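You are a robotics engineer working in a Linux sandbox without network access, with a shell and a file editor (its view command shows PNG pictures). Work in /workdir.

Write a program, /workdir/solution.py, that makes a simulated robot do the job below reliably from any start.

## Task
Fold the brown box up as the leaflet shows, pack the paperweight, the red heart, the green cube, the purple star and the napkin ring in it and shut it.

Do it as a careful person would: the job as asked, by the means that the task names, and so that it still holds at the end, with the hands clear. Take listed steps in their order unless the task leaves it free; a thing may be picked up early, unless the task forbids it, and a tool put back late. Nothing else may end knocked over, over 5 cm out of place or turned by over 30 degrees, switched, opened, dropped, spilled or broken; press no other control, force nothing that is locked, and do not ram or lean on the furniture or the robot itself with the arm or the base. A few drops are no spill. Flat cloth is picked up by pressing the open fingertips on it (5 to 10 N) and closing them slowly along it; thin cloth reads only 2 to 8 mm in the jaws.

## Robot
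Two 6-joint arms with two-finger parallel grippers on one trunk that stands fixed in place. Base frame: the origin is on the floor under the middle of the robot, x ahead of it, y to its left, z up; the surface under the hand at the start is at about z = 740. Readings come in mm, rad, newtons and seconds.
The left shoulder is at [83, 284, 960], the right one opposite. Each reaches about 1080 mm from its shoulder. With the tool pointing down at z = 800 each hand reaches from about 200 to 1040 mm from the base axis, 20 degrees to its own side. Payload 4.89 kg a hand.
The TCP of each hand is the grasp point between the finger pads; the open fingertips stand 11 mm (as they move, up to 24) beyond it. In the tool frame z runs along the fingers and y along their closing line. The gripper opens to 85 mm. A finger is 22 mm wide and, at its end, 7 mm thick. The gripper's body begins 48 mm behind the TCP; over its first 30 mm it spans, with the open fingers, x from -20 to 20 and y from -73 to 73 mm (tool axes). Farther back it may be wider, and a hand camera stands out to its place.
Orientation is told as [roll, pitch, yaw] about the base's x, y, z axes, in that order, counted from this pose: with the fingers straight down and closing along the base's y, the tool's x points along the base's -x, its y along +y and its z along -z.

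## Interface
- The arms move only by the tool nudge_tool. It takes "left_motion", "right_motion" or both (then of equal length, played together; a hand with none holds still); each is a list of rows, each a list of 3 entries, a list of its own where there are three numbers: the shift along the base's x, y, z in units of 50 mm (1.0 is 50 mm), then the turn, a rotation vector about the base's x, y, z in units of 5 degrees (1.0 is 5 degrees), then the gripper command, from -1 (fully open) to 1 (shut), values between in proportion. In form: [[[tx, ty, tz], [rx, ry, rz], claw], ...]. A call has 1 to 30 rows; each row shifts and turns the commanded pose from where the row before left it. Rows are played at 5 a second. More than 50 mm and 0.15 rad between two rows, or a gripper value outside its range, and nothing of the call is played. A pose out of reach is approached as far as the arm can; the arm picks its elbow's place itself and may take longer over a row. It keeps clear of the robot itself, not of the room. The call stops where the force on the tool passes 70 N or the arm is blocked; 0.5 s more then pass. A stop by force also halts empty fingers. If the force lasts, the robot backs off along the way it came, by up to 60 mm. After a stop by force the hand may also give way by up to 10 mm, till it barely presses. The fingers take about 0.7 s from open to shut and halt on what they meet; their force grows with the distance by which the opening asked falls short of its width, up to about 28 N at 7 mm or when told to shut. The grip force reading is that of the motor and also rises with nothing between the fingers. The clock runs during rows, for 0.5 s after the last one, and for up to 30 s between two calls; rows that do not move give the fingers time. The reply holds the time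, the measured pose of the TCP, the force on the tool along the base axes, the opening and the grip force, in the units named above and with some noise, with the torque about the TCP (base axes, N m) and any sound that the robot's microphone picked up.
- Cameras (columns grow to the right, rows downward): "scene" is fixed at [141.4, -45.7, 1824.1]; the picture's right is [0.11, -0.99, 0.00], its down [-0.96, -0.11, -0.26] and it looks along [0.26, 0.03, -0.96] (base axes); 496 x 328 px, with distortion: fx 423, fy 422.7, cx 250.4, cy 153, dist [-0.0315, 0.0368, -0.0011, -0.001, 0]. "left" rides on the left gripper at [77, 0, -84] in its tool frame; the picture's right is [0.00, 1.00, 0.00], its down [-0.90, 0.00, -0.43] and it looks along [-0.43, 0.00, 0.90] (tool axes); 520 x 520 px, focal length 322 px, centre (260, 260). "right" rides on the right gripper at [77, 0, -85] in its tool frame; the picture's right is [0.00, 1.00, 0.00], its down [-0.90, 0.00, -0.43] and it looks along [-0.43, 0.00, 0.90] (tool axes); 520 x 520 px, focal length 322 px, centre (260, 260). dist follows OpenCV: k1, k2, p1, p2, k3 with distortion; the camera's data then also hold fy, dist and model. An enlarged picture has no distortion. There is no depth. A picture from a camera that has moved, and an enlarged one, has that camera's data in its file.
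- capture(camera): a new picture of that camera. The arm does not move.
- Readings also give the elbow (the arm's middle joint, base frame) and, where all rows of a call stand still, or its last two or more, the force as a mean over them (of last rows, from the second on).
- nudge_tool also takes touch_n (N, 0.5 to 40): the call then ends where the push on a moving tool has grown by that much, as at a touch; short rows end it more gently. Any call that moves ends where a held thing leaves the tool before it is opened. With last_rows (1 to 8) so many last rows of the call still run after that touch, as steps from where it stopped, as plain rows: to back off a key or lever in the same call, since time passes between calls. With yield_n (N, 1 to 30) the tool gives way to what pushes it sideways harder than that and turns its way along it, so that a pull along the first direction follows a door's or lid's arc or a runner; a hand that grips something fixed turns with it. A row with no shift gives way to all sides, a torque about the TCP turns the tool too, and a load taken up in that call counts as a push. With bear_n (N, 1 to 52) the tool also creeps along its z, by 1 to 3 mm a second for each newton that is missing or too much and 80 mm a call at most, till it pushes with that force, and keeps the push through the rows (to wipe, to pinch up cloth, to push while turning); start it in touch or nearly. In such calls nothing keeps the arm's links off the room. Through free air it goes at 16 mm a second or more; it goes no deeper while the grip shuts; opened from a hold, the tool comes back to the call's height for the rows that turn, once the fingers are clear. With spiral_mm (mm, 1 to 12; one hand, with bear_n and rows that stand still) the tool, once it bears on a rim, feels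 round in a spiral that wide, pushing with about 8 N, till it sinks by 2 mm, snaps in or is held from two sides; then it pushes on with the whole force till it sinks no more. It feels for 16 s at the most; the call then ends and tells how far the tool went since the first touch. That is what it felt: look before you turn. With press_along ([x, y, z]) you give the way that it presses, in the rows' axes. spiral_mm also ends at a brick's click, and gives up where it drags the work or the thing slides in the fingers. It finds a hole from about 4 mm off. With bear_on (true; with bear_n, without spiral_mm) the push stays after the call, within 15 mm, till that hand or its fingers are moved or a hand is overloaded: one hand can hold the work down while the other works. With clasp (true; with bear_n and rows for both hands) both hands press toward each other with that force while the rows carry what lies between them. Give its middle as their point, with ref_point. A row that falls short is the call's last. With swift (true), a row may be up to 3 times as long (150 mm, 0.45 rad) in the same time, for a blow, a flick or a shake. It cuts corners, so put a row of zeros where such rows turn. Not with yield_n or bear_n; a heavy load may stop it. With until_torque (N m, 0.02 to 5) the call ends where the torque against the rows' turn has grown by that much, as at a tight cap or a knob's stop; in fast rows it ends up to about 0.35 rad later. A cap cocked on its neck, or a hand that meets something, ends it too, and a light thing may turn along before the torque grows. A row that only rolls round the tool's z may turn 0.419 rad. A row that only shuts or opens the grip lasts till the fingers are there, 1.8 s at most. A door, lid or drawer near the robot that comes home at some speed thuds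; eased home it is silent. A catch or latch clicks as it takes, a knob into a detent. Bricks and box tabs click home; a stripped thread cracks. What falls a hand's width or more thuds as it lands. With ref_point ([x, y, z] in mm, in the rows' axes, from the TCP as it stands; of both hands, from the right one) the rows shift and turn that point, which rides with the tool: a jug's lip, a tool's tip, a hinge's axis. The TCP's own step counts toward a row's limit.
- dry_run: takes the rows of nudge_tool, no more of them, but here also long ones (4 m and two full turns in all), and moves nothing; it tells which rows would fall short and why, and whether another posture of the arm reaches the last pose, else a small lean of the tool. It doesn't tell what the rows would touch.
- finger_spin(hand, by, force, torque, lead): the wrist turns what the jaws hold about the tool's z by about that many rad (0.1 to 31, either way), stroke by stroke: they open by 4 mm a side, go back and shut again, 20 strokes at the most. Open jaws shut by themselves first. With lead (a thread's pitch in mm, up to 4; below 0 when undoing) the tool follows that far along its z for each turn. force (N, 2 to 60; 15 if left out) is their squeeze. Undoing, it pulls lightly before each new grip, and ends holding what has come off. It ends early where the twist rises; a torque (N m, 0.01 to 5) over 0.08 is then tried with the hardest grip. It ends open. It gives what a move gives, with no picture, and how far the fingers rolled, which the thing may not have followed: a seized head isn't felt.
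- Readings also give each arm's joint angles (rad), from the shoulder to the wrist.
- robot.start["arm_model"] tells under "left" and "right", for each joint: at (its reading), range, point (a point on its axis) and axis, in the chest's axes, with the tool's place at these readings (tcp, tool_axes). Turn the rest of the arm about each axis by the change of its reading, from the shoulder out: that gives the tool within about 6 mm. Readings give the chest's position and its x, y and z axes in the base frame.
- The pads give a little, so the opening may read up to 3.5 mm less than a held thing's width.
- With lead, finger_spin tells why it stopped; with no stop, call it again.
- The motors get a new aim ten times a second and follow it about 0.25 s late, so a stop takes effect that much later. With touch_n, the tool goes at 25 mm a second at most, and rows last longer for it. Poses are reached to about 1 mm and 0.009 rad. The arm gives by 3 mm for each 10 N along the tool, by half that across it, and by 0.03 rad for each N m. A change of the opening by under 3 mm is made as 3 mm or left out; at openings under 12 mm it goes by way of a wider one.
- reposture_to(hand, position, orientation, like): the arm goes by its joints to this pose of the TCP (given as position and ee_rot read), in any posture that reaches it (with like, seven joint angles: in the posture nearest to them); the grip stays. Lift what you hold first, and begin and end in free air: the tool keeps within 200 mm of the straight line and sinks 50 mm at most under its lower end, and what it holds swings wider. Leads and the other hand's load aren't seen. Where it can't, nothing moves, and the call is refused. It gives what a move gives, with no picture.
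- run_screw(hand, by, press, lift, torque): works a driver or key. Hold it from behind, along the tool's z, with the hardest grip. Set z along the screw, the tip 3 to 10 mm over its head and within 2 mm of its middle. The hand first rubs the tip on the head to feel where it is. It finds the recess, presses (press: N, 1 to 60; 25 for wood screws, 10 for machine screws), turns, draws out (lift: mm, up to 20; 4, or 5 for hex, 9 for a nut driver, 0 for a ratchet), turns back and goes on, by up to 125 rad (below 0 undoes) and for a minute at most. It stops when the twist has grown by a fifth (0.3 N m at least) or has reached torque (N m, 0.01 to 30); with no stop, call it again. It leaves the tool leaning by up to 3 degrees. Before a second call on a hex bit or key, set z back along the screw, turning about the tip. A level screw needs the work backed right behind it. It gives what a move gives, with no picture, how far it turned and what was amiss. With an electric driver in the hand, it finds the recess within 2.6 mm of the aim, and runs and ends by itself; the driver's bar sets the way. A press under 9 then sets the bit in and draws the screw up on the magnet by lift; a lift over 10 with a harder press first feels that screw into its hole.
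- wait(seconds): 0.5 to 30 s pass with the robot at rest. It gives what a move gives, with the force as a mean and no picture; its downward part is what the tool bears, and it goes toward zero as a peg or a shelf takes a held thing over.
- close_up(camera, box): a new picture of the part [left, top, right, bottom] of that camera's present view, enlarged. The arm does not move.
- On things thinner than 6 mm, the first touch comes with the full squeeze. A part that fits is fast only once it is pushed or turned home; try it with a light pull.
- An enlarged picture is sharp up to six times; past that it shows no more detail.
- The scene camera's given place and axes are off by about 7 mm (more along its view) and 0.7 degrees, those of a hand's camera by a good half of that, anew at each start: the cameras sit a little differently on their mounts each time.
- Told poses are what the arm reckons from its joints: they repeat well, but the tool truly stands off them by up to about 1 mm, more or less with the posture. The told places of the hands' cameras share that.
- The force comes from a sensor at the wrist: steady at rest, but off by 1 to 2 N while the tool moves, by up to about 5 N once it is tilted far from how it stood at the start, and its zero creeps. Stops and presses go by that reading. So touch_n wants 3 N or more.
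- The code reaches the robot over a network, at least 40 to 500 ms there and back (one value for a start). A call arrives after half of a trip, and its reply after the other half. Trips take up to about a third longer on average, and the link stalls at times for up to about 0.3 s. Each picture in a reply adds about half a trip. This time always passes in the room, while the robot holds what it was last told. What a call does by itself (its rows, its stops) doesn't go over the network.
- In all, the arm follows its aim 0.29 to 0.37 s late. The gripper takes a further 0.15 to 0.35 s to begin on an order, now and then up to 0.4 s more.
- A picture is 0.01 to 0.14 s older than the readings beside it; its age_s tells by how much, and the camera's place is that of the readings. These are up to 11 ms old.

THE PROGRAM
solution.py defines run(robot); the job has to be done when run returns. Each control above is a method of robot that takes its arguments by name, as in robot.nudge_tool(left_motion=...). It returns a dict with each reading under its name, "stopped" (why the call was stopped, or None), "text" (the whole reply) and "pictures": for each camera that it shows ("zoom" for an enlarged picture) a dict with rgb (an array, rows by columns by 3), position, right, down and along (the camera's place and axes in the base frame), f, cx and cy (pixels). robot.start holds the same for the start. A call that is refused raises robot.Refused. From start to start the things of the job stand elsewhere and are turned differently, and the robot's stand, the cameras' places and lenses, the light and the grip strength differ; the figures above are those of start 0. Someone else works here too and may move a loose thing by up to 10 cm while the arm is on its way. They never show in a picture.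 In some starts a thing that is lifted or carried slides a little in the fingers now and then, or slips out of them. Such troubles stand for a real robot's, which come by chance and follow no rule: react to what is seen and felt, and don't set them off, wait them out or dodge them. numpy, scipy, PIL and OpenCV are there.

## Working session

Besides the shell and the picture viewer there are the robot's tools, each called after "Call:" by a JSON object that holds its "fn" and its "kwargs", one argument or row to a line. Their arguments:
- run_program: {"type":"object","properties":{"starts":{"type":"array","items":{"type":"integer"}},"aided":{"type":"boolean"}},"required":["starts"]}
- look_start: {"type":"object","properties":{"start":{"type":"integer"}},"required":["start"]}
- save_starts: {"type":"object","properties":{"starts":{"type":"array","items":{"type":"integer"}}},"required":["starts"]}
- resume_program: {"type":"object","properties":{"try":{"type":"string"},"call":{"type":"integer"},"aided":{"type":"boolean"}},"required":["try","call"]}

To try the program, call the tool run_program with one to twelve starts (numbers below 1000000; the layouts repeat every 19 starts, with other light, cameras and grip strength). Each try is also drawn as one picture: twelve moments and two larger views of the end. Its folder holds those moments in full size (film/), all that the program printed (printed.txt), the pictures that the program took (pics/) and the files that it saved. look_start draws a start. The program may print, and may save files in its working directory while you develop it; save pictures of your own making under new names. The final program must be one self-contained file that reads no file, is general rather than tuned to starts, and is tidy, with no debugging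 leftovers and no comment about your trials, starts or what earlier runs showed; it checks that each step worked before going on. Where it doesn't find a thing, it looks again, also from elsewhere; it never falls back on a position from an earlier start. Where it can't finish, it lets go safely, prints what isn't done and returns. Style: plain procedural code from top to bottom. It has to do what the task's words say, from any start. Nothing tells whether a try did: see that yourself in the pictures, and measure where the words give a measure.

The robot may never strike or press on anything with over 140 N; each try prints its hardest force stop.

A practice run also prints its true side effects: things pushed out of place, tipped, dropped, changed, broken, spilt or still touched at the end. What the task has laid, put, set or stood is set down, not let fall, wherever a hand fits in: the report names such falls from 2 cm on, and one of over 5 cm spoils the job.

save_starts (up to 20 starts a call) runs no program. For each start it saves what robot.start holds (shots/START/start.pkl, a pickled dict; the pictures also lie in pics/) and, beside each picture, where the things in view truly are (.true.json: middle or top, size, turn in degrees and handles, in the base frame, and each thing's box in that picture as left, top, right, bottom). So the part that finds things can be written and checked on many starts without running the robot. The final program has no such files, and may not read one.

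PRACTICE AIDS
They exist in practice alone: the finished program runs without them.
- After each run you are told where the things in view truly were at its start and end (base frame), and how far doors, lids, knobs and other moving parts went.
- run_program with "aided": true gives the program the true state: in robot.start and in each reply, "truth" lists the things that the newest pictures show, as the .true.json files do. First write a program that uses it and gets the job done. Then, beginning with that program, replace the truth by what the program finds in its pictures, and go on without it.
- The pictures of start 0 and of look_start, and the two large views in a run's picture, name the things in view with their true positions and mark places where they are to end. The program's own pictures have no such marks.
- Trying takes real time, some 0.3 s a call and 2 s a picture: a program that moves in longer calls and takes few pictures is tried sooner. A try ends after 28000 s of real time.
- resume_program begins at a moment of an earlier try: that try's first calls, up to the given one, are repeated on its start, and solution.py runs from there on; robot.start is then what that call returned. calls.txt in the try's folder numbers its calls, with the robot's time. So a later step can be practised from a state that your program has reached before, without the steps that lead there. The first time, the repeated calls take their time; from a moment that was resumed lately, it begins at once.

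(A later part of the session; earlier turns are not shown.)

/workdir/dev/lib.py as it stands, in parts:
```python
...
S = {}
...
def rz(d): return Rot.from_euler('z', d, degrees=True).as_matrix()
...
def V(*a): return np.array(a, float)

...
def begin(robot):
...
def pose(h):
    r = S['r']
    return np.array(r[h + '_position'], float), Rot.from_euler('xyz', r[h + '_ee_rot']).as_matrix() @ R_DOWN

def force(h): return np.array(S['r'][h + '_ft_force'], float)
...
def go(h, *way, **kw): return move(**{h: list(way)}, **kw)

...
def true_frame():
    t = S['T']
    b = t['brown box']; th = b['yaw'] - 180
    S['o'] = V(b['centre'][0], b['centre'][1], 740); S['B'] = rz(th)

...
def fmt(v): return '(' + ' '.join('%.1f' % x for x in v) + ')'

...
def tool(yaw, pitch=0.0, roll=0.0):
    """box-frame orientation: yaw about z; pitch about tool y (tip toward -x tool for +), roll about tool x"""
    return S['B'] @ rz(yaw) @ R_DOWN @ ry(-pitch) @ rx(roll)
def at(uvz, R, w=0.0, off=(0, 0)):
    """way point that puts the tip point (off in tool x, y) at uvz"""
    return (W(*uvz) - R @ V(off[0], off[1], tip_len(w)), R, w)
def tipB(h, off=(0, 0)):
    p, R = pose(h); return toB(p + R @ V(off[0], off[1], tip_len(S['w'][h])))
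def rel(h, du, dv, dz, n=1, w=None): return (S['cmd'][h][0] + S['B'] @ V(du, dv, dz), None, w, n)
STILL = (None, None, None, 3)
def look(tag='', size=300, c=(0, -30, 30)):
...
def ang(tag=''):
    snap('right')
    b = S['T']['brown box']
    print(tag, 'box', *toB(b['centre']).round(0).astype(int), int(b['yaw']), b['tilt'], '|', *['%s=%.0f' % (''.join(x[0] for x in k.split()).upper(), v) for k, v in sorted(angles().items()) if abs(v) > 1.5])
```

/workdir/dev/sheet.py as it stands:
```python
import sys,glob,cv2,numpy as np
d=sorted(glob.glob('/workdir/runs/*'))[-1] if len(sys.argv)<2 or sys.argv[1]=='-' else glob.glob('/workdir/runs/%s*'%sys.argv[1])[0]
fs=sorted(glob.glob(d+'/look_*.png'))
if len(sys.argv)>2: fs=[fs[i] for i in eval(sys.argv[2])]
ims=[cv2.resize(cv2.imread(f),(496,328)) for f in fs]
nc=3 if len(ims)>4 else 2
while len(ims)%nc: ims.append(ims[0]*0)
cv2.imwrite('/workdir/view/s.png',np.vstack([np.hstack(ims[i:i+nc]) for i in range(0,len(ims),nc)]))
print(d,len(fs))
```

Call:
{"fn": "run_program", "kwargs": {
  "starts": [3],
  "aided": true
}}

```text
start 3: the program ran to its end; ended at 107 s after 77 calls; force stops 0; side effects: box is still touched; picture: runs/013_start3/film.png
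truly, at the start (base frame, mm): brown box middle [436.0, -164.0, 741.0], turned -172.0 degrees; paperweight middle [517.0, 177.0, 757.0], turned 46.0 degrees; brown box inside top [436.0, -166.0, 743.0], turned -172.0 degrees; red heart middle [433.0, 152.0, 757.0], turned 57.0 degrees; green cube middle [453.0, 238.0, 762.0], turned 68.0 degrees; purple star middle [366.0, 214.0, 757.0], turned 79.0 degrees; napkin ring middle [389.0, 299.0, 759.0], turned 90.0 degrees; teal t-shirt middle [707.0, 518.0, 786.0], its own corners (two of the hem, then the upper outer ends) [[712.0, 546.0, 786.0], [614.0, 508.0, 741.0], [690.0, 544.0, 741.0], [780.0, 399.0, 741.0]], the middle of its top edge [695.0, 489.0, 747.0], 12% lying open; brown box left side middle [548.0, -149.0, 741.0], turned to 0.0 degrees (shut 90.0, open 0.0); brown box left back ear middle [564.0, -265.0, 741.0], turned to 0.0 degrees (shut 90.0, open 0.0); brown box back wall middle [452.0, -281.0, 741.0], turned to -0.0 degrees (shut 90.0, open 0.0); brown box left front ear middle [532.0, -32.0, 741.0], turned to -0.0 degrees (shut 90.0, open 0.0); box leaflet middle [791.0, -82.0, 873.0], turned -93.0 degrees; brown box front wall middle [420.0, -47.0, 741.0], turned to -0.0 degrees (shut 90.0, open 0.0); brown box wall top middle [415.0, -18.0, 741.0], turned to -0.0 degrees (shut 90.0, open 0.0); brown box right side middle [324.0, -180.0, 741.0], turned to 0.0 degrees (shut 90.0, open 0.0)
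truly, at the end (base frame, mm): brown box middle [445.0, -163.0, 741.0], turned -170.0 degrees; paperweight middle [517.0, 177.0, 757.0], turned 46.0 degrees; brown box inside top [445.0, -165.0, 743.0], turned -170.0 degrees; purple star middle [366.0, 214.0, 757.0], turned 79.0 degrees; brown box right side middle [334.0, -182.0, 748.0], turned to 14.9 degrees (shut 90.0, open 0.0); brown box front wall middle [424.0, -46.0, 742.0], turned to 0.1 degrees (shut 90.0, open 0.0); brown box right back ear middle [355.0, -298.0, 748.0], turned to 0.0 degrees (shut 90.0, open 0.0); brown box right front ear middle [314.0, -67.0, 748.0], turned to 0.0 degrees (shut 90.0, open 0.0); brown box left front ear middle [536.0, -28.0, 742.0], turned to 0.0 degrees (shut 90.0, open 0.0); brown box left side middle [556.0, -143.0, 741.0], turned to 0.0 degrees (shut 90.0, open 0.0); brown box back wall middle [465.0, -279.0, 741.0], turned to 0.0 degrees (shut 90.0, open 0.0); brown box right lid wing middle [384.0, -412.0, 742.0], turned to 0.1 degrees (shut 90.0, open 0.0); brown box left back ear middle [576.0, -259.0, 742.0], turned to 0.0 degrees (shut 90.0, open 0.0); brown box lid middle [485.0, -391.0, 742.0], turned to -0.0 degrees (shut 90.0, open 0.0); brown box left lid wing middle [587.0, -376.0, 742.0], turned to -0.0 degrees (shut 90.0, open 0.0); small carrying board middle [427.0, 211.0, 744.0], turned 46.0 degrees
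truly, parts that move: brown box left side turns from 90 (shut) to 0 (open) degrees: 0 at the start, 0 to 0 on the way, 0 at the end; brown box left back ear turns from 90 (shut) to 0 (open) degrees: 0 at the start, 0 to 0 on the way, 0 at the end; brown box back wall turns from 90 (shut) to 0 (open) degrees: -0 at the start, -0 to -0 on the way, 0 at the end; brown box left front ear turns from 90 (shut) to 0 (open) degrees: -0 at the start, -0 to -0 on the way, 0 at the end; brown box front wall turns from 90 (shut) to 0 (open) degrees: -0 at the start, -0 to 0.1 on the way, 0.1 at the end; brown box wall top turns from 90 (shut) to 0 (open) degrees: -0 at the start, -0 to -0 on the way, -0 at the end; brown box right side turns from 90 (shut) to 0 (open) degrees: 0 at the start, 0 to 35.9 on the way, 14.9 at the end; brown box inner wall turns from 90 (shut) to 0 (open) degrees: -0 at the start, -0 to -0 on the way, -0 at the end
4 12 (-137.1 -41.4 -0.0) (-14.4 -3.4 3.3)
    6 (-136.2 -41.8 4.8) (-10.3 -4.5 -1.0) 5.4
    8 (-135.5 -42.1 6.7) (-11.0 -4.5 -1.3) 7.3
    10 (-135.2 -42.3 8.5) (-11.7 -3.8 -1.3) 9.3
    12 (-134.5 -41.8 10.8) (-9.8 -4.3 -1.4) 11.4
    14 (-134.2 -41.9 12.4) (-10.7 -3.8 -2.2) 13.1
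    16 (-129.3 -40.6 16.3) (-0.2 -0.6 -0.2) 0.0
free box 3 0 1 -171 0 |
4 12 (-134.7 -40.6 0.2) (-15.8 -2.4 3.4)
    12 (-132.5 -40.8 11.1) (-12.2 -2.7 -1.6) 12.0
    16 (-131.5 -41.1 13.9) (-12.1 -2.4 -1.7) 15.8
    20 (-129.8 -41.1 18.9) (-11.2 -2.6 -1.1) 20.9
    24 (-127.8 -41.0 23.0) (-11.0 -2.5 -0.2) 25.7
free box 5 -1 1 -171 0 | RS=7
10 12 (-131.5 -40.2 0.5) (-16.3 -1.1 3.8)
    8 (-130.3 -40.7 7.5) (-13.8 -0.9 1.4) 15.2
    12 (-128.6 -40.4 12.1) (-11.9 -2.0 0.1) 20.3
    16 (-127.1 -40.6 16.1) (-10.2 -1.1 -0.7) 25.2
    20 (-125.0 -40.6 19.8) (-10.6 -2.1 0.0) 29.5
free box 5 -1 1 -171 0 | RS=11
4 20 (-127.7 -41.6 -0.1) (-20.6 -5.5 5.5)
    10 (-124.4 -41.5 9.8) (-16.3 -4.4 3.1) 21.7
    14 (-122.6 -41.6 14.1) (-13.1 -5.5 1.6) 26.7
    18 (-120.7 -41.4 17.8) (-11.1 -4.0 0.6) 31.3
    22 (-118.7 -41.3 21.4) (-8.5 -3.5 0.3) 35.9
free box 9 0 1 -170 0 | RS=15
```

```bash
cd /workdir
cat >> dev/lib.py <<'EOF'

UP = V(0, 0, 1)
def FB(h): return S['B'].T @ force(h)
def aim(z, x):
    """tool orientation from its z and (roughly) x axes, both in the box frame"""
    z = np.asarray(z, float) / np.linalg.norm(z); x = np.asarray(x, float); x = x - (x @ z) * z; x /= np.linalg.norm(x)
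    return S['B'] @ np.column_stack([x, np.cross(z, x), z])
def pad(R, d, w):
    """offset of the inner pad face of the finger that lies toward d"""
    return (0, np.sign(R[:, 1] @ S['B'] @ d) * w / 2)
def arc(h, d, n, r, a, t=1.35):
    c, s = np.cos(np.radians(a)), np.sin(np.radians(a))
    return h + r * (d * c + n * s) - t * (n * c - d * s)
def hold(hand, uv, away, n=35, w=85, lean=25):
    away = V(*away, 0)
    R = aim(-UP * np.cos(np.radians(lean)) - away * np.sin(np.radians(lean)), away)
    z = tipB(hand)[2]
    go(hand, at((*uv, max(z, 90)), R, w), at((*uv, 14), R, w))
    go(hand, rel(hand, 0, 0, -14, 8), touch_n=4)
    go(hand, STILL, bear_n=n, bear_on=True, press_along=[0, 0, -1])
def hook(hand, h, d, L, cam, N=13, top=36, tilt=4):
    R = aim(-UP * np.cos(np.radians(tilt)) - d * np.sin(np.radians(tilt)), cam); off = pad(R, d, 85)
    e = h + d * L; e[2] = 0
    for k in range(3):
        go(hand, at(e + d * 6 + UP * max(20, tipB(hand)[2]), R, 85, off), at(e + d * 6 + UP * 5, R, 85, off))
        go(hand, rel(hand, 0, 0, -10, 8), touch_n=3)
        go(hand, rel(hand, 0, 0, -0.8), rel(hand, *(-d * 9 - UP * 0.8), 3), STILL)
        for j in range(6):
            f = FB(hand) @ d
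            if f > N: break
            go(hand, rel(hand, *(-d * np.clip((N + 1 - f) / 2.2, 1, 3.5))), STILL)
        print('hook', fmt(tipB(hand, off)), fmt(FB(hand)), end=' ')
        p0 = S['cmd'][hand][0]
        go(hand, *[(p0 + S['B'] @ (arc(V(0, 0, 0.8), d, UP, L, a, 0) - d * L), None, None) for a in np.linspace(0, top, 9)[1:]])
        print('->', fmt(tipB(hand, off)), fmt(FB(hand)))
        if FB(hand) @ d > 2.5: return R, off
    raise RuntimeError('hook')
EOF
cat > dev/e2.py <<'EOF'

def run(robot):
    begin(robot); true_frame()
    go('right', at((-100, -40, 200), tool(45), 85))
    hold('left', (0, 55), (0, 1), 40)
    for s, name in ((-1, 'right side'), (1, 'left side')):
        d = V(s, 0, 0); h = V(s * 86.5, -40, 1.35)
        R, off = hook('right', h, d, 53, V(0, -1, 0))
        ang()
        go('right', at(h + d * 60 + UP * 30, R, 85, off), at(h + d * 60 + UP * 3, R, 85, off)); ang()
        for a, t in ([(90, 0), (105, 0), (105, 25), (115, 0)] if s < 0 else [(120, 0)]):
            way = [at(arc(h, d, UP, 42, b), R, 85, off) for b in np.linspace(30, a, 12)]
            go('right', at(h + d * 52 + UP * 4, R, 85, off), at(h + d * 46 + UP * 12, R, 85, off), *way, STILL)
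            if t: robot.wait(seconds=t)
            ang('held %d ' % a + fmt(FB('right')))
            go('right', *way[::-2], at(h + d * 60 + UP * 20, R, 85, off)); ang('free')
        go('right', rel('right', 0, 0, 70))
    robot.wait(seconds=20); ang('later'); look('end')
    R = aim(-UP, V(0, -1, 0))
    for s in (1, -1):
        h = V(s * 86.5, -88.5, 25); d = V(0, -1, 0); n = V(-s, 0, 0)
        off = pad(R, -n, 85)
        way = [at(arc(h, d, n, 40, b) + V(0, -8 * np.sin(np.radians(b)), 0), R, 85, off) for b in np.linspace(-15, 60, 6)]
        go('right', at(h + d * 40 - n * 15 + UP * 60, R, 85, off), *way, STILL); ang(fmt(FB('right'))); look('ear')
        go('right', *way[::-1], at(h + d * 40 - n * 15 + UP * 60, R, 85, off)); ang()
EOF
cat dev/lib.py dev/e2.py > solution.py
```

```text
(no output)
```

Call:
{"fn": "run_program", "kwargs": {
  "starts": [3],
  "aided": true
}}

```text
start 3: the program ran to its end; ended at 161 s after 62 calls; force stops 0; side effects: box is still touched; picture: runs/014_start3/film.png
truly, at the start (base frame, mm): brown box middle [436.0, -164.0, 741.0], turned -172.0 degrees; paperweight middle [517.0, 177.0, 757.0], turned 46.0 degrees; brown box inside top [436.0, -166.0, 743.0], turned -172.0 degrees; red heart middle [433.0, 152.0, 757.0], turned 57.0 degrees; green cube middle [453.0, 238.0, 762.0], turned 68.0 degrees; purple star middle [366.0, 214.0, 757.0], turned 79.0 degrees; napkin ring middle [389.0, 299.0, 759.0], turned 90.0 degrees; teal t-shirt middle [707.0, 518.0, 786.0], its own corners (two of the hem, then the upper outer ends) [[712.0, 546.0, 786.0], [614.0, 508.0, 741.0], [690.0, 544.0, 741.0], [780.0, 399.0, 741.0]], the middle of its top edge [695.0, 489.0, 747.0], 12% lying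 open; brown box left side middle [548.0, -149.0, 741.0], turned to 0.0 degrees (shut 90.0, open 0.0); brown box left back ear middle [564.0, -265.0, 741.0], turned to 0.0 degrees (shut 90.0, open 0.0); brown box back wall middle [452.0, -281.0, 741.0], turned to -0.0 degrees (shut 90.0, open 0.0); brown box left front ear middle [532.0, -32.0, 741.0], turned to -0.0 degrees (shut 90.0, open 0.0); box leaflet middle [791.0, -82.0, 873.0], turned -93.0 degrees; brown box front wall middle [420.0, -47.0, 741.0], turned to -0.0 degrees (shut 90.0, open 0.0); brown box wall top middle [415.0, -18.0, 741.0], turned to -0.0 degrees (shut 90.0, open 0.0); brown box right side middle [324.0, -180.0, 741.0], turned to 0.0 degrees (shut 90.0, open 0.0)
truly, at the end (base frame, mm): brown box middle [436.0, -165.0, 741.0], turned -173.0 degrees; paperweight middle [517.0, 177.0, 757.0], turned 46.0 degrees; brown box inside top [436.0, -167.0, 743.0], turned -173.0 degrees; purple star middle [366.0, 214.0, 757.0], turned 79.0 degrees; brown box front wall middle [422.0, -48.0, 742.0], turned to 0.1 degrees (shut 90.0, open 0.0); brown box right back ear middle [349.0, -294.0, 764.0], turned to -0.6 degrees (shut 90.0, open 0.0); brown box wall top middle [418.0, -18.0, 742.0], turned to -0.0 degrees (shut 90.0, open 0.0); brown box back wall middle [450.0, -283.0, 741.0], turned to 0.0 degrees (shut 90.0, open 0.0); brown box right front ear middle [322.0, -60.0, 764.0], turned to 0.0 degrees (shut 90.0, open 0.0); brown box right side middle [336.0, -177.0, 764.0], turned to 57.1 degrees (shut 90.0, open 0.0); brown box left side middle [538.0, -153.0, 763.0], turned to 52.9 degrees (shut 90.0, open 0.0); brown box inner wall middle [415.0, 11.0, 742.0], turned to -0.0 degrees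 (shut 90.0, open 0.0); brown box right lid wing middle [361.0, -410.0, 742.0], turned to 0.0 degrees (shut 90.0, open 0.0); brown box lid middle [463.0, -395.0, 742.0], turned to -0.0 degrees (shut 90.0, open 0.0); brown box left back ear middle [552.0, -270.0, 762.0], turned to -1.5 degrees (shut 90.0, open 0.0); brown box left lid wing middle [566.0, -386.0, 742.0], turned to 0.0 degrees (shut 90.0, open 0.0)
truly, parts that move: brown box left side turns from 90 (shut) to 0 (open) degrees: 0 at the start, 0 to 104.7 on the way, 52.9 at the end; brown box left back ear turns from 90 (shut) to 0 (open) degrees: 0 at the start, -1.5 to 0.1 on the way, -1.5 at the end; brown box back wall turns from 90 (shut) to 0 (open) degrees: -0 at the start, -0 to 0.1 on the way, 0 at the end; brown box left front ear turns from 90 (shut) to 0 (open) degrees: -0 at the start, -0 to -0 on the way, 0 at the end; brown box front wall turns from 90 (shut) to 0 (open) degrees: -0 at the start, -0 to 0.1 on the way, 0.1 at the end; brown box wall top turns from 90 (shut) to 0 (open) degrees: -0 at the start, -0 to -0 on the way, -0 at the end; brown box right side turns from 90 (shut) to 0 (open) degrees: 0 at the start, 0 to 101.4 on the way, 57.1 at the end; brown box right back ear turns from 90 (shut) to 0 (open) degrees: 0 at the start, -0.6 to 0 on the way, -0.6 at the end
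hook (-136.7 -41.0 0.1) (-13.8 -3.2 3.6) -> (-125.6 -40.5 30.7) (-10.0 -2.8 1.1)
 box 2 0 1 -171 0 | RS=35
 box 3 0 1 -171 0 | RS=12
held 90 (-8.9 -0.8 22.2) box 4 -1 1 -171 0 | RS=81
free box 4 -1 1 -171 0 | RS=41
held 105 (-3.9 0.9 2.0) box 4 -1 1 -171 0 | RS=96
free box 4 -1 1 -171 0 | RS=50
held 105 (-3.2 0.0 2.4) box 4 -1 1 -171 0 | RS=96
free box 4 -1 1 -171 0 | RS=56
held 115 (-10.4 0.8 6.5) box 4 -1 1 -171 0 | RS=101
free box 4 -1 1 -171 0 | RS=58
hook (141.4 -43.1 1.3) (14.2 -3.8 0.4) -> (126.1 -41.5 31.1) (0.5 0.2 -0.2)
hook (139.3 -40.8 2.3) (14.5 -1.5 1.1) -> (125.3 -41.0 31.1) (6.9 -1.4 -0.2)
 box 2 -1 1 -172 0 | LS=45 RS=58
 box 2 -1 1 -172 0 | LS=19 RS=58
held 120 (18.7 -3.9 3.6) box -1 -1 1 -174 0 | LS=105 RS=58
free box -1 -1 1 -174 0 | LS=56 RS=58
later box 0 -1 1 -173 0 | LS=56 RS=58
(0.2 0.2 -0.1) box 0 -1 1 -173 0 | LS=53 RS=58
 box 0 -1 1 -173 0 | LS=53 RS=58
(0.5 -0.2 -0.4) box 0 -1 1 -173 0 | LS=53 RS=58
 box 0 -1 1 -173 0 | LS=53 RS=57
```

```bash
cd /workdir
cat >> dev/lib.py <<'EOF'

def sweep_up(h, d, L, a0, a1, c=9.0, r=42.0):
    """fingertip path that carries a flap from a0 to a1"""
    pts = [arc(h, d, UP, L, a) - UP * c for a in np.arange(a0, 71, 10)]
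    return pts + [arc(h, d, UP, r, a) for a in np.linspace(88, a1, int((a1 - 88) / 10) + 2)]
EOF
cat > dev/e2.py <<'EOF'

def run(robot):
    begin(robot); true_frame()
    go('right', at((-100, -40, 200), tool(45), 85))
    hold('left', (0, 55), (0, 1), 40, w=30)
    for s, name in ((-1, 'right side'), (1, 'left side')):
        d = V(s, 0, 0); h = V(s * 86.5, -40, 1.35)
        R, off = hook('right', h, d, 53, V(0, -1, 0))
        go('right', at(h + d * 60 + UP * 30, R, 85, off), at(h + d * 60 + UP * 1, R, 85, off)); ang()
        for a, t in ([(130, 0), (145, 0), (160, 0), (172, 0), (172, 10)] if s < 0 else [(172, 0), (172, 3), (172, 25)]):
            way = [at(p, R, 85, off) for p in sweep_up(h, d, 53, 12, a)]
            go('right', *way, STILL)
            if t: robot.wait(seconds=t)
            ang('held %d ' % a + fmt(FB('right')))
            if a == 172 and t == 0: look('held')
            go('right', *way[:6:-1], at(h + d * 60 + UP * 35, R, 85, off)); ang('free')
        go('right', rel('right', 0, 0, 70))
    robot.wait(seconds=20); ang('later'); look('end')
EOF
cat dev/lib.py dev/e2.py > solution.py
```

```text
(no output)
```

Call:
{"fn": "run_program", "kwargs": {
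  "starts": [3],
  "aided": true
}}

```text
start 3: the program ran to its end; ended at 204 s after 73 calls; force stops 0; side effects: box is still touched; picture: runs/015_start3/film.png
truly, at the start (base frame, mm): brown box middle [436.0, -164.0, 741.0], turned -172.0 degrees; paperweight middle [517.0, 177.0, 757.0], turned 46.0 degrees; brown box inside top [436.0, -166.0, 743.0], turned -172.0 degrees; red heart middle [433.0, 152.0, 757.0], turned 57.0 degrees; green cube middle [453.0, 238.0, 762.0], turned 68.0 degrees; purple star middle [366.0, 214.0, 757.0], turned 79.0 degrees; napkin ring middle [389.0, 299.0, 759.0], turned 90.0 degrees; teal t-shirt middle [707.0, 518.0, 786.0], its own corners (two of the hem, then the upper outer ends) [[712.0, 546.0, 786.0], [614.0, 508.0, 741.0], [690.0, 544.0, 741.0], [780.0, 399.0, 741.0]], the middle of its top edge [695.0, 489.0, 747.0], 12% lying open; brown box left side middle [548.0, -149.0, 741.0], turned to 0.0 degrees (shut 90.0, open 0.0); brown box left back ear middle [564.0, -265.0, 741.0], turned to 0.0 degrees (shut 90.0, open 0.0); brown box back wall middle [452.0, -281.0, 741.0], turned to -0.0 degrees (shut 90.0, open 0.0); brown box left front ear middle [532.0, -32.0, 741.0], turned to -0.0 degrees (shut 90.0, open 0.0); box leaflet middle [791.0, -82.0, 873.0], turned -93.0 degrees; brown box front wall middle [420.0, -47.0, 741.0], turned to -0.0 degrees (shut 90.0, open 0.0); brown box wall top middle [415.0, -18.0, 741.0], turned to -0.0 degrees (shut 90.0, open 0.0); brown box right side middle [324.0, -180.0, 741.0], turned to 0.0 degrees (shut 90.0, open 0.0)
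truly, at the end (base frame, mm): brown box middle [438.0, -164.0, 741.0], turned -172.0 degrees; paperweight middle [517.0, 177.0, 757.0], turned 46.0 degrees; brown box inside top [438.0, -166.0, 743.0], turned -172.0 degrees; red heart middle [433.0, 152.0, 757.0], turned 57.0 degrees; purple star middle [366.0, 214.0, 757.0], turned 79.0 degrees; brown box front wall middle [422.0, -47.0, 742.0], turned to 0.1 degrees (shut 90.0, open 0.0); brown box wall top middle [417.0, -18.0, 742.0], turned to -0.0 degrees (shut 90.0, open 0.0); brown box left side middle [521.0, -153.0, 768.0], turned to 96.1 degrees (shut 90.0, open 0.0); brown box left back ear middle [556.0, -258.0, 770.0], turned to -44.1 degrees (shut 90.0, open 0.0); brown box left front ear middle [526.0, -42.0, 770.0], turned to -44.1 degrees (shut 90.0, open 0.0); brown box inner wall middle [413.0, 12.0, 742.0], turned to -0.0 degrees (shut 90.0, open 0.0); brown box right front ear middle [311.0, -64.0, 749.0], turned to 0.0 degrees (shut 90.0, open 0.0); brown box right side middle [327.0, -180.0, 749.0], turned to 16.8 degrees (shut 90.0, open 0.0); brown box back wall middle [455.0, -281.0, 742.0], turned to 0.1 degrees (shut 90.0, open 0.0); brown box right back ear middle [344.0, -296.0, 749.0], turned to -0.0 degrees (shut 90.0, open 0.0); brown box left lid wing middle [573.0, -382.0, 742.0], turned to 0.0 degrees (shut 90.0, open 0.0)
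truly, parts that move: brown box left side turns from 90 (shut) to 0 (open) degrees: 0 at the start, 0 to 160.5 on the way, 96.1 at the end; brown box left back ear turns from 90 (shut) to 0 (open) degrees: 0 at the start, -77.1 to 0 on the way, -44.1 at the end; brown box back wall turns from 90 (shut) to 0 (open) degrees: -0 at the start, -0 to 0.1 on the way, 0.1 at the end; brown box left front ear turns from 90 (shut) to 0 (open) degrees: -0 at the start, -77.2 to -0 on the way, -44.1 at the end; brown box front wall turns from 90 (shut) to 0 (open) degrees: -0 at the start, -0 to 0.1 on the way, 0.1 at the end; brown box wall top turns from 90 (shut) to 0 (open) degrees: -0 at the start, -0 to -0 on the way, -0 at the end; brown box right side turns from 90 (shut) to 0 (open) degrees: 0 at the start, 0 to 42.5 on the way, 16.8 at the end; brown box right back ear turns from 90 (shut) to 0 (open) degrees: 0 at the start, 0 to 0 on the way, -0 at the end
hook (-135.7 -41.4 0.0) (-13.5 -4.1 3.3) -> (-120.6 -39.9 31.1) (-0.0 -0.2 -0.3)
hook (-133.4 -40.3 0.0) (-13.7 -3.0 3.4) -> (-120.2 -40.5 30.7) (-5.5 -2.3 -1.6)
 box 4 -1 1 -171 0 | RS=17
held 130 (-0.3 -0.3 0.2) box 4 -1 1 -171 0 | RS=17
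free box 4 -1 1 -171 0 | RS=17
held 145 (-0.1 0.0 0.1) box 4 -1 1 -171 0 | RS=17
free box 4 -1 1 -171 0 | RS=17
held 160 (-0.1 -0.2 0.4) box 4 -1 1 -171 0 | RS=17
free box 4 -1 1 -171 0 | RS=17
held 172 (0.2 0.2 0.5) box 4 -1 1 -171 0 | RS=17
free box 4 -1 1 -171 0 | RS=17
held 172 (-0.1 0.5 0.1) box 4 -1 1 -171 0 | RS=17
free box 4 -1 1 -171 0 | RS=17
hook (142.0 -41.7 1.8) (13.9 -2.7 0.0) -> (126.8 -40.3 30.7) (0.7 0.3 -0.3)
hook (140.3 -40.5 2.0) (13.3 -0.5 1.4) -> (126.0 -40.5 30.2) (3.9 -0.8 -2.2)
 box 2 0 1 -172 0 | LS=19 RS=17
held 172 (6.1 1.4 14.5) box 2 0 1 -172 0 | LBE=-74 LFE=-74 LS=160 RS=17
free box 2 0 1 -172 0 | LBE=-38 LFE=-38 LS=87 RS=17
held 172 (5.7 -0.8 14.3) box 2 0 1 -172 0 | LBE=-76 LFE=-76 LS=160 RS=17
free box 2 0 1 -172 0 | LBE=-43 LFE=-43 LS=95 RS=17
held 172 (6.2 0.5 14.5) box 2 0 1 -172 0 | LBE=-77 LFE=-77 LS=160 RS=17
free box 2 0 1 -172 0 | LBE=-44 LFE=-44 LS=96 RS=17
later box 2 0 1 -172 0 | LBE=-44 LFE=-44 LS=96 RS=17
```

```bash
cd /workdir
cat > dev/layouts.py <<'EOF'
import json,pickle,sys,numpy as np
sys.path.insert(0,'/workdir/dev')
from lib import rz,V
def truth(i):
    T={}
    for c in ['scene','left','right']:
        for t in json.load(open(f'/workdir/shots/{i}/pics/000_{c}.true.json'))['things']: T[t['name']]=t
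    if 'small carrying board' not in T:
        p=T['paperweight']; c=V(*p['centre'])+rz(p['yaw'])@V(-39,88,0)
        T['small carrying board']=dict(centre=list(c),yaw=p['yaw'],size=[150,250,8])
    if 'box leaflet' not in T: T['box leaflet']=dict(centre=[860,-80,873],yaw=-90,size=[420,193,265])
    return T
HALF=[(64,206.5),(80.5,203.5),(84,151.7),(87.5,144.7),(89,147),(128,147),(138,127),(139.5,88.5),(139.5,-88.5),(138,-127),(128,-147),(89,-147),(82,-150),(105,-168),(126.5,-201),(126.5,-293),(82,-310),(82,-317.7),(77,-317.7),(66,-361.5)]
OUT=np.array(HALF+[(-u,v) for u,v in HALF[::-1]])
def rect(t):
    a,b=t['size'][:2]; return np.array([V(*t['centre'])+rz(t['yaw'])@V(x*a/2,y*b/2,0) for x,y in [(1,1),(1,-1),(-1,-1),(-1,1)]])
if __name__=='__main__':
    import cv2
    ims=[]
    for i in range(19):
        T=truth(i); b=T['brown box']; B=rz(b['yaw']-180); o=V(*b['centre'])
        if i==1: print((V(*T['small carrying board']['centre'])-T['paperweight']['centre'])@rz(T['paperweight']['yaw']))
        im=np.full((330,380,3),255,np.uint8)
        px=lambda P:np.stack([170-P[...,1]*0.33,215-P[...,0]*0.33],-1).round().astype(np.int32)
        tb=lambda P:(np.asarray(P)-o)@B
        cv2.fillPoly(im,[px(OUT)],(120,170,210))
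        res=[]
        for n in ['small carrying board','box leaflet']:
            q=tb(rect(T[n])); cv2.polylines(im,[px(q)],True,(0,0,0))
            for pt in ([(0,204),(-140,0),(140,0),(100,150),(-100,150)] if n[0]=='s' else [(140,-40),(140,60),(100,150),(100,-150),(0,-362)]):
                res.append(int(-cv2.pointPolygonTest(q[:,:2].astype(np.float32),pt,True)))
        for n in ['paperweight','red heart','green cube','purple star','napkin ring']:
            cv2.circle(im,tuple(px(tb(T[n]['centre']))),8,(0,0,200),1)
        for y in (420,-420): cv2.circle(im,tuple(px(tb(V(60,y,0)))),20,(200,100,0),2)
        cv2.putText(im,str(i),(5,20),0,0.7,(0,0,0),2); ims.append(im)
        print(i,'board',res[:5],'leaflet',res[5:])
    ims.append(im*0)
    cv2.imwrite('/workdir/view/a.png',np.vstack([np.hstack(ims[r:r+5]) for r in range(0,20,5)]))
EOF
python3 dev/layouts.py
```

```text
0 board [83, 283, 305, 150, 130] leaflet [88, 86, 125, 130, 312]
[-38.93471842  87.61899167 -13.        ]
1 board [107, 230, 342, 220, 80] leaflet [78, 74, 112, 173, 403]
2 board [39, 286, 263, 111, 150] leaflet [143, 179, 249, 141, 256]
3 board [61, 302, 240, 86, 174] leaflet [108, 127, 184, 128, 307]
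4 board [63, 305, 142, 27, 173] leaflet [81, 58, 113, 144, 289]
5 board [123, 270, 366, 217, 134] leaflet [108, 57, 45, 201, 425]
6 board [140, 211, 382, 250, 106] leaflet [50, 31, 53, 111, 292]
7 board [22, 261, 173, 43, 111] leaflet [72, 72, 145, 112, 212]
8 board [49, 213, 288, 140, 77] leaflet [151, 114, 117, 230, 417]
9 board [18, 245, 235, 82, 98] leaflet [201, 232, 298, 224, 398]
10 board [190, 229, 399, 299, 116] leaflet [117, 55, 31, 216, 428]
11 board [144, 338, 173, 55, 245] leaflet [183, 236, 318, 159, 175]
12 board [111, 358, 216, 105, 208] leaflet [264, 262, 301, 306, 447]
13 board [97, 325, 273, 133, 170] leaflet [106, 169, 257, 68, 217]
14 board [73, 320, 218, 67, 175] leaflet [75, 113, 183, 71, 166]
15 board [126, 300, 365, 215, 160] leaflet [185, 127, 109, 288, 517]
16 board [245, 468, 300, 189, 358] leaflet [81, 91, 140, 109, 256]
17 board [182, 428, 263, 165, 293] leaflet [90, 126, 195, 88, 169]
18 board [61, 219, 307, 164, 83] leaflet [168, 112, 95, 265, 489]
```

View /workdir/view/a.png

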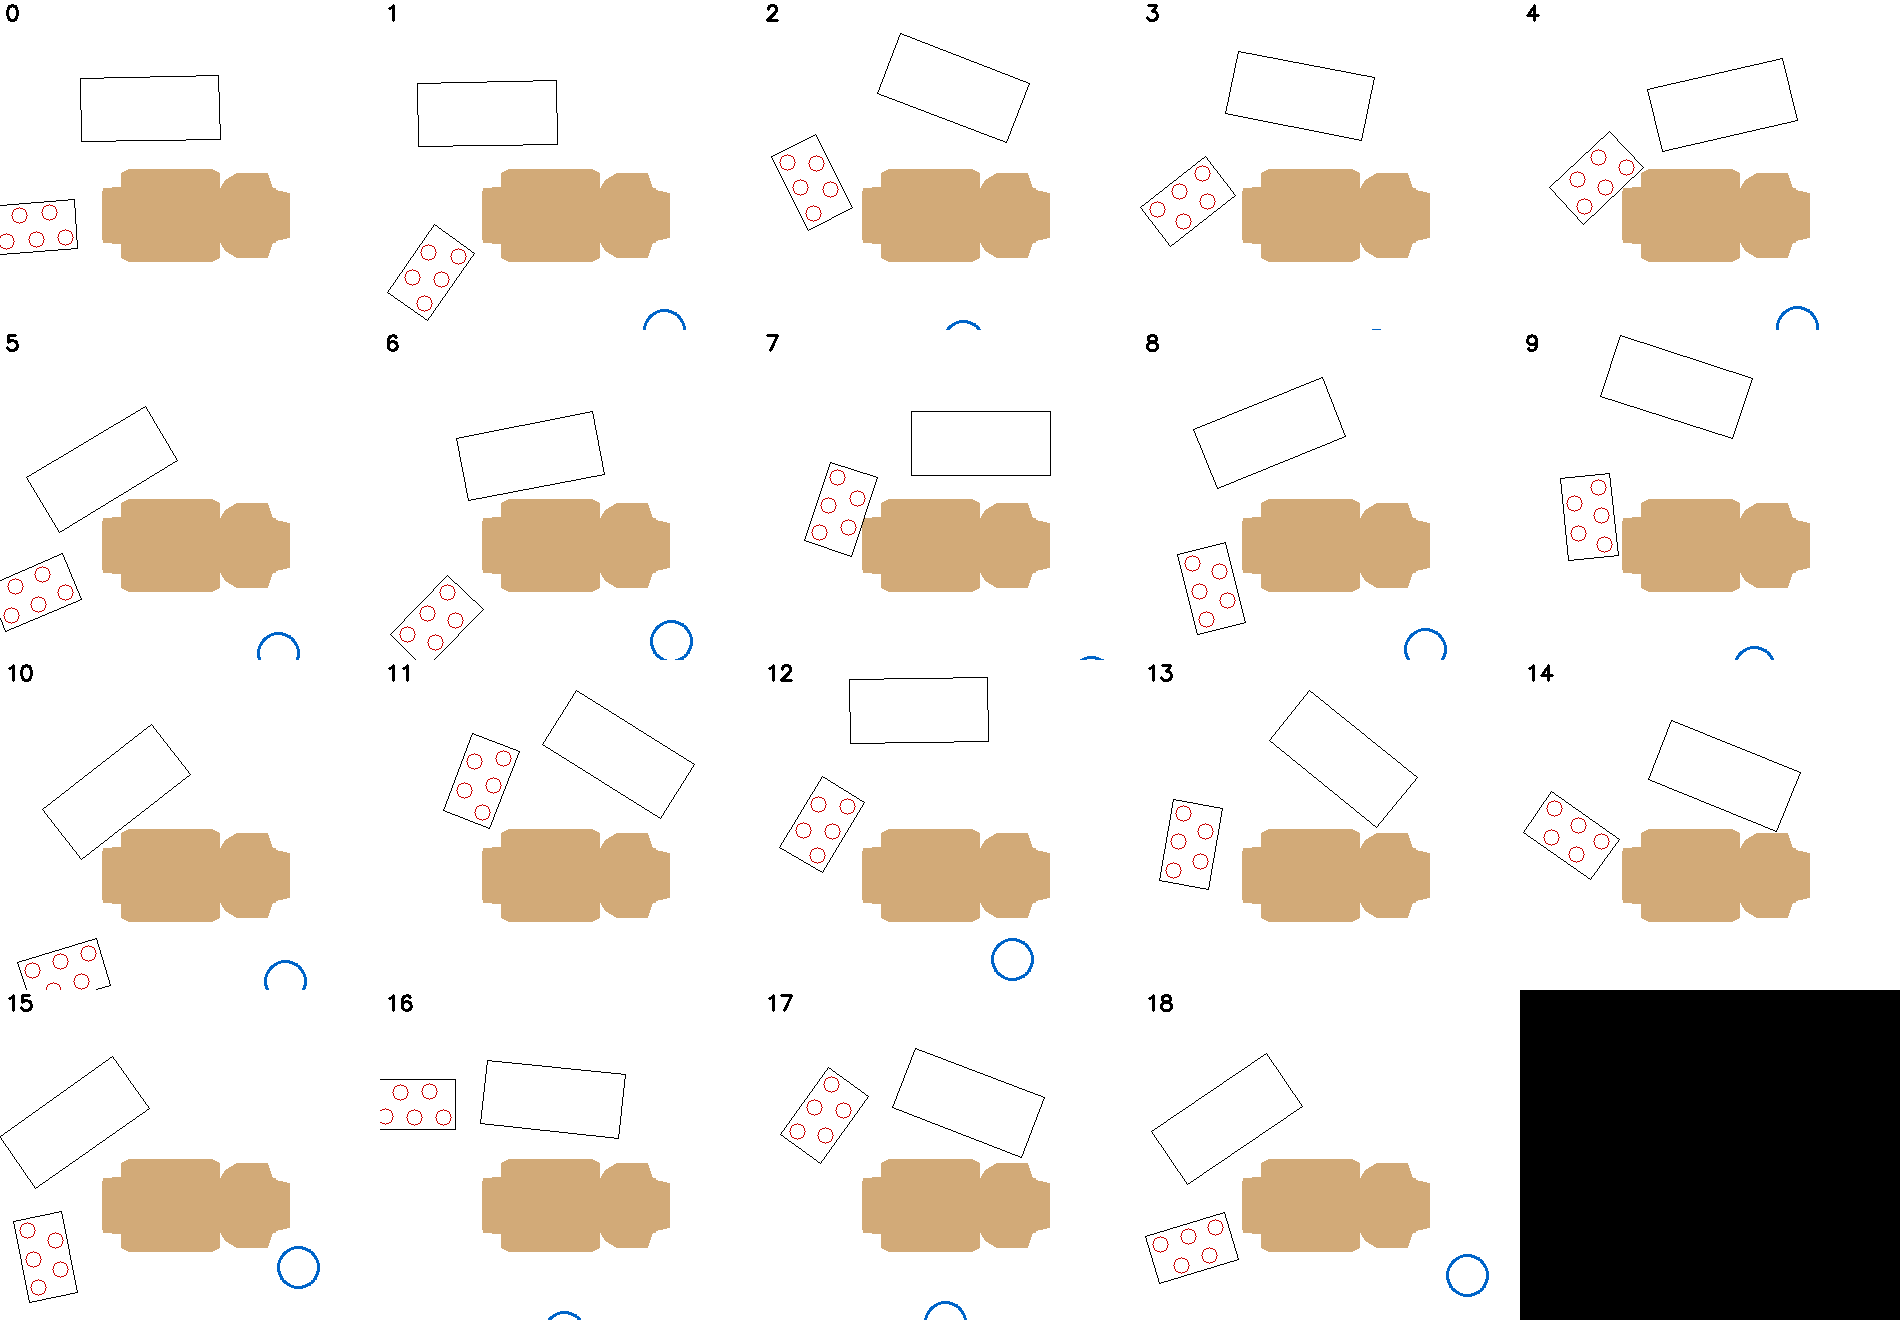

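```bash
cd /workdir
python3 - <<'EOF'
s=open('dev/lib.py').read()
i=s.index('def hook('); 
s=s[:i]+'''def push_edge(hand, d, N):
    for j in range(6):
        f = FB(hand) @ d
        if f > N: break
        go(hand, rel(hand, *(-d * np.clip((N + 1 - f) / 2.2, 1, 4))), STILL)
def lift(hand, h, d, L, cam, N=13, first=28, top=60, tilt=4):
    """raise a flat flap by its edge; ends with the flap's edge lying against the pad at `top` degrees"""
    R = aim(-UP * np.cos(np.radians(tilt)) - d * np.sin(np.radians(tilt)), cam); off = pad(R, d, 85)
    e = h + d * L; e[2] = 0
    go(hand, at(e + d * 6 + UP * max(20, tipB(hand)[2]), R, 85, off), at(e + d * 6 + UP * 5, R, 85, off))
    go(hand, rel(hand, 0, 0, -8, 6), touch_n=3)
    low = S['cmd'][hand][0]
    for k in range(4):
        go(hand, (low + S['B'] @ (-UP * 1.5), None, None), (low + S['B'] @ (-d * 10 - UP * 1.5), None, None, 3), STILL)
        push_edge(hand, d, N if k % 2 == 0 else N * 0.7)
        print('hook', fmt(tipB(hand, off)), fmt(FB(hand)), end=' ')
        p0 = S['cmd'][hand][0]
        a0 = 0 if k % 2 == 0 else 7
        go(hand, *[(p0 + S['B'] @ (arc(UP * 1.5, d, UP, L, a, 0) - arc(UP * 0, d, UP, L, a0, 0)), None, None) for a in np.linspace(a0, first if k % 2 == 0 else top, 8)[1:]])
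        print('->', fmt(tipB(hand, off)), fmt(FB(hand)), end=' '); ang()
        if k % 2 and FB(hand) @ d > 1.0: return R, off
        go(hand, (V(*low[:2], S['cmd'][hand][0][2]), None, None))
    raise RuntimeError('hook')
def sides(A=155):
    go('right', at((-100, -40, 200), tool(45), 85))
    hold('left', (0, 55), (0, 1), 40, w=30)
    for s in (-1, 1):
        d = V(s, 0, 0); h = V(s * 86.5, -35, 1.35)
        R, off = lift('right', h, d, 53, V(0, -1, 0))
        way = [at(arc(h, d, UP, 43, a), R, 85, off) for a in np.linspace(85, A, 8)]
        go('right', *way); S['robot'].wait(seconds=5); ang('held ' + fmt(FB('right')))
        go('right', *way[::-2], at(h + d * 20 + UP * 45, R, 85, off), at(h + d * 20 + UP * 80, R, 85, off)); ang('free')
def ear(hand, s, f, A=160):
    h = V(s * 86.5, f * 88.5, 14); d = V(0, f, 0); n = V(-s, 0, 0)
    R = aim(-UP, d)
    way = [at(arc(h, d, n, 40, a, 13), R, 0) for a in np.linspace(-45, A, 15)]
    start = arc(h, d, n, 40, -45, 13)
    go(hand, at(V(*start[:2], 80), R, 0), *way); S['robot'].wait(seconds=5); ang('held ' + fmt(FB(hand))); look('ear')
    back = arc(h, d, n, 42, 75, 15)
    go(hand, *way[:8:-1], at(back, R, 0), at(V(*back[:2], 80), R, 0)); ang('free')
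def let_go(hand, to):
    S['cmd'][hand] = pose(hand)
    go(hand, rel(hand, 0, 0, 15), rel(hand, 0, 0, 100)); go(hand, at(to, aim(-UP, V(0, np.sign(to[1]), 0)), S['w'][hand]))
'''
open('dev/lib.py','w').write(s)
EOF
cat > dev/e2.py <<'EOF'

def run(robot):
    begin(robot); true_frame()
    sides(); true_frame(); look('sides')
    ear('right', 1, -1); ear('right', -1, -1)
    let_go('left', (0, 150, 120))
    hold('right', (0, -40), (0, -1), 30, w=30)
    ear('left', 1, 1); ear('left', -1, 1); look('end')
EOF
cat dev/lib.py dev/e2.py > solution.py
```

```text
(no output)
```

Call:
{"fn": "run_program", "kwargs": {
  "starts": [3],
  "aided": true
}}

```text
start 3: the program ran to its end; ended at 147 s after 65 calls; force stops 0; side effects: box is still touched; picture: runs/016_start3/film.png
truly, at the start (base frame, mm): brown box middle [436.0, -164.0, 741.0], turned -172.0 degrees; paperweight middle [517.0, 177.0, 757.0], turned 46.0 degrees; brown box inside top [436.0, -166.0, 743.0], turned -172.0 degrees; red heart middle [433.0, 152.0, 757.0], turned 57.0 degrees; green cube middle [453.0, 238.0, 762.0], turned 68.0 degrees; purple star middle [366.0, 214.0, 757.0], turned 79.0 degrees; napkin ring middle [389.0, 299.0, 759.0], turned 90.0 degrees; teal t-shirt middle [707.0, 518.0, 786.0], its own corners (two of the hem, then the upper outer ends) [[712.0, 546.0, 786.0], [614.0, 508.0, 741.0], [690.0, 544.0, 741.0], [780.0, 399.0, 741.0]], the middle of its top edge [695.0, 489.0, 747.0], 12% lying open; brown box left side middle [548.0, -149.0, 741.0], turned to 0.0 degrees (shut 90.0, open 0.0); brown box left back ear middle [564.0, -265.0, 741.0], turned to 0.0 degrees (shut 90.0, open 0.0); brown box back wall middle [452.0, -281.0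, 741.0], turned to -0.0 degrees (shut 90.0, open 0.0); brown box left front ear middle [532.0, -32.0, 741.0], turned to -0.0 degrees (shut 90.0, open 0.0); box leaflet middle [791.0, -82.0, 873.0], turned -93.0 degrees; brown box front wall middle [420.0, -47.0, 741.0], turned to -0.0 degrees (shut 90.0, open 0.0); brown box wall top middle [415.0, -18.0, 741.0], turned to -0.0 degrees (shut 90.0, open 0.0); brown box right side middle [324.0, -180.0, 741.0], turned to 0.0 degrees (shut 90.0, open 0.0)
truly, at the end (base frame, mm): brown box middle [439.0, -164.0, 741.0], turned -172.0 degrees; paperweight middle [517.0, 177.0, 757.0], turned 46.0 degrees; brown box inside top [439.0, -166.0, 743.0], turned -172.0 degrees; red heart middle [433.0, 152.0, 757.0], turned 57.0 degrees; green cube middle [453.0, 238.0, 762.0], turned 68.0 degrees; purple star middle [366.0, 214.0, 757.0], turned 79.0 degrees; napkin ring middle [389.0, 299.0, 759.0], turned 90.0 degrees; brown box right back ear middle [392.0, -256.0, 770.0], turned to 97.7 degrees (shut 90.0, open 0.0); brown box left back ear middle [510.0, -239.0, 770.0], turned to 97.0 degrees (shut 90.0, open 0.0); brown box back wall middle [456.0, -281.0, 741.0], turned to 0.2 degrees (shut 90.0, open 0.0); brown box right front ear middle [367.0, -89.0, 771.0], turned to 96.9 degrees (shut 90.0, open 0.0); brown box right side middle [351.0, -177.0, 768.0], turned to 84.8 degrees (shut 90.0, open 0.0); brown box left side middle [527.0, -151.0, 768.0], turned to 85.2 degrees (shut 90.0, open 0.0); brown box front wall middle [421.0, -47.0, 742.0], turned to 0.1 degrees (shut 90.0, open 0.0); brown box wall top middle [417.0, -18.0, 742.0], turned to -0.0 degrees (shut 90.0, open 0.0); brown box inner wall middle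 [413.0, 12.0, 742.0], turned to -0.0 degrees (shut 90.0, open 0.0)
truly, parts that move: brown box left side turns from 90 (shut) to 0 (open) degrees: 0 at the start, 0 to 146.8 on the way, 85.2 at the end; brown box left back ear turns from 90 (shut) to 0 (open) degrees: 0 at the start, -27.9 to 164.9 on the way, 97 at the end; brown box back wall turns from 90 (shut) to 0 (open) degrees: -0 at the start, -0 to 0.2 on the way, 0.2 at the end; brown box left front ear turns from 90 (shut) to 0 (open) degrees: -0 at the start, -27.9 to 162.8 on the way, 95.7 at the end; brown box front wall turns from 90 (shut) to 0 (open) degrees: -0 at the start, -0 to 0.1 on the way, 0.1 at the end; brown box wall top turns from 90 (shut) to 0 (open) degrees: -0 at the start, -0 to -0 on the way, -0 at the end; brown box right side turns from 90 (shut) to 0 (open) degrees: 0 at the start, 0 to 145.3 on the way, 84.8 at the end; brown box right back ear turns from 90 (shut) to 0 (open) degrees: 0 at the start, -24.8 to 165 on the way, 97.7 at the end
hook (-137.4 -35.5 0.0) (-14.7 -2.0 6.6) -> (-126.2 -34.9 25.1) (-0.3 -0.4 -0.2)  box 2 0 1 -171 0 | RS=3
hook (-135.4 -34.8 -0.1) (-10.7 -0.8 5.4) -> (-107.8 -35.0 40.2) (-6.0 -0.8 2.5)  box 4 -1 1 -171 0 | RS=61
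held (-6.0 1.3 14.0) box 4 -1 1 -171 0 | RBE=-25 RFE=-25 RS=145
free box 4 -1 1 -171 0 | RBE=-10 RFE=-10 RS=85
hook (141.4 -36.1 0.3) (15.0 -1.6 0.8) -> (133.7 -36.2 26.0) (10.9 -2.6 0.5)  box 2 0 1 -172 0 | LS=29 RFE=-10 RS=85
hook (139.6 -34.9 0.0) (9.2 -0.4 2.3) -> (111.4 -35.2 40.1) (5.5 -0.2 0.7)  box 2 0 1 -172 0 | LS=64 RFE=-10 RS=85
held (8.6 -3.2 12.5) box 2 0 1 -172 0 | LBE=-28 LFE=-28 LS=147 RFE=-10 RS=85
free box 2 0 1 -172 0 | LBE=-12 LFE=-12 LS=86 RFE=-10 RS=85
held (-0.7 -1.1 3.0) box 0 0 1 -172 0 | LBE=164 LFE=-12 LS=91 RFE=-10 RS=85
free box 0 0 1 -172 0 | LBE=97 LFE=-12 LS=86 RFE=-10 RS=85
held (0.8 -1.0 2.5) box 0 0 1 -172 0 | LFE=-12 LS=86 RBE=165 RFE=-10 RS=89
free box 0 0 1 -172 0 | LFE=-12 LS=86 RBE=98 RFE=-10 RS=84
   STOP: stopped in row 4 (left hand): the held thing left the tool; the commanded pose is now the measured one
held (-0.7 0.8 2.6) box 1 0 1 -172 0 | LBE=97 LFE=162 LS=89 RBE=98 RS=84
free box 1 0 1 -172 0 | LBE=97 LFE=96 LS=85 RBE=98 RS=84
held (1.0 3.0 2.8) box 1 0 1 -172 0 | LBE=97 LFE=96 LS=85 RBE=98 RFE=164 RS=89
free box 1 0 1 -172 0 | LBE=97 LS=85 RBE=98 RFE=97 RS=85
```

```bash
cd /workdir; python3 dev/sheet.py
```

```text
/workdir/runs/016_start3 6
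```

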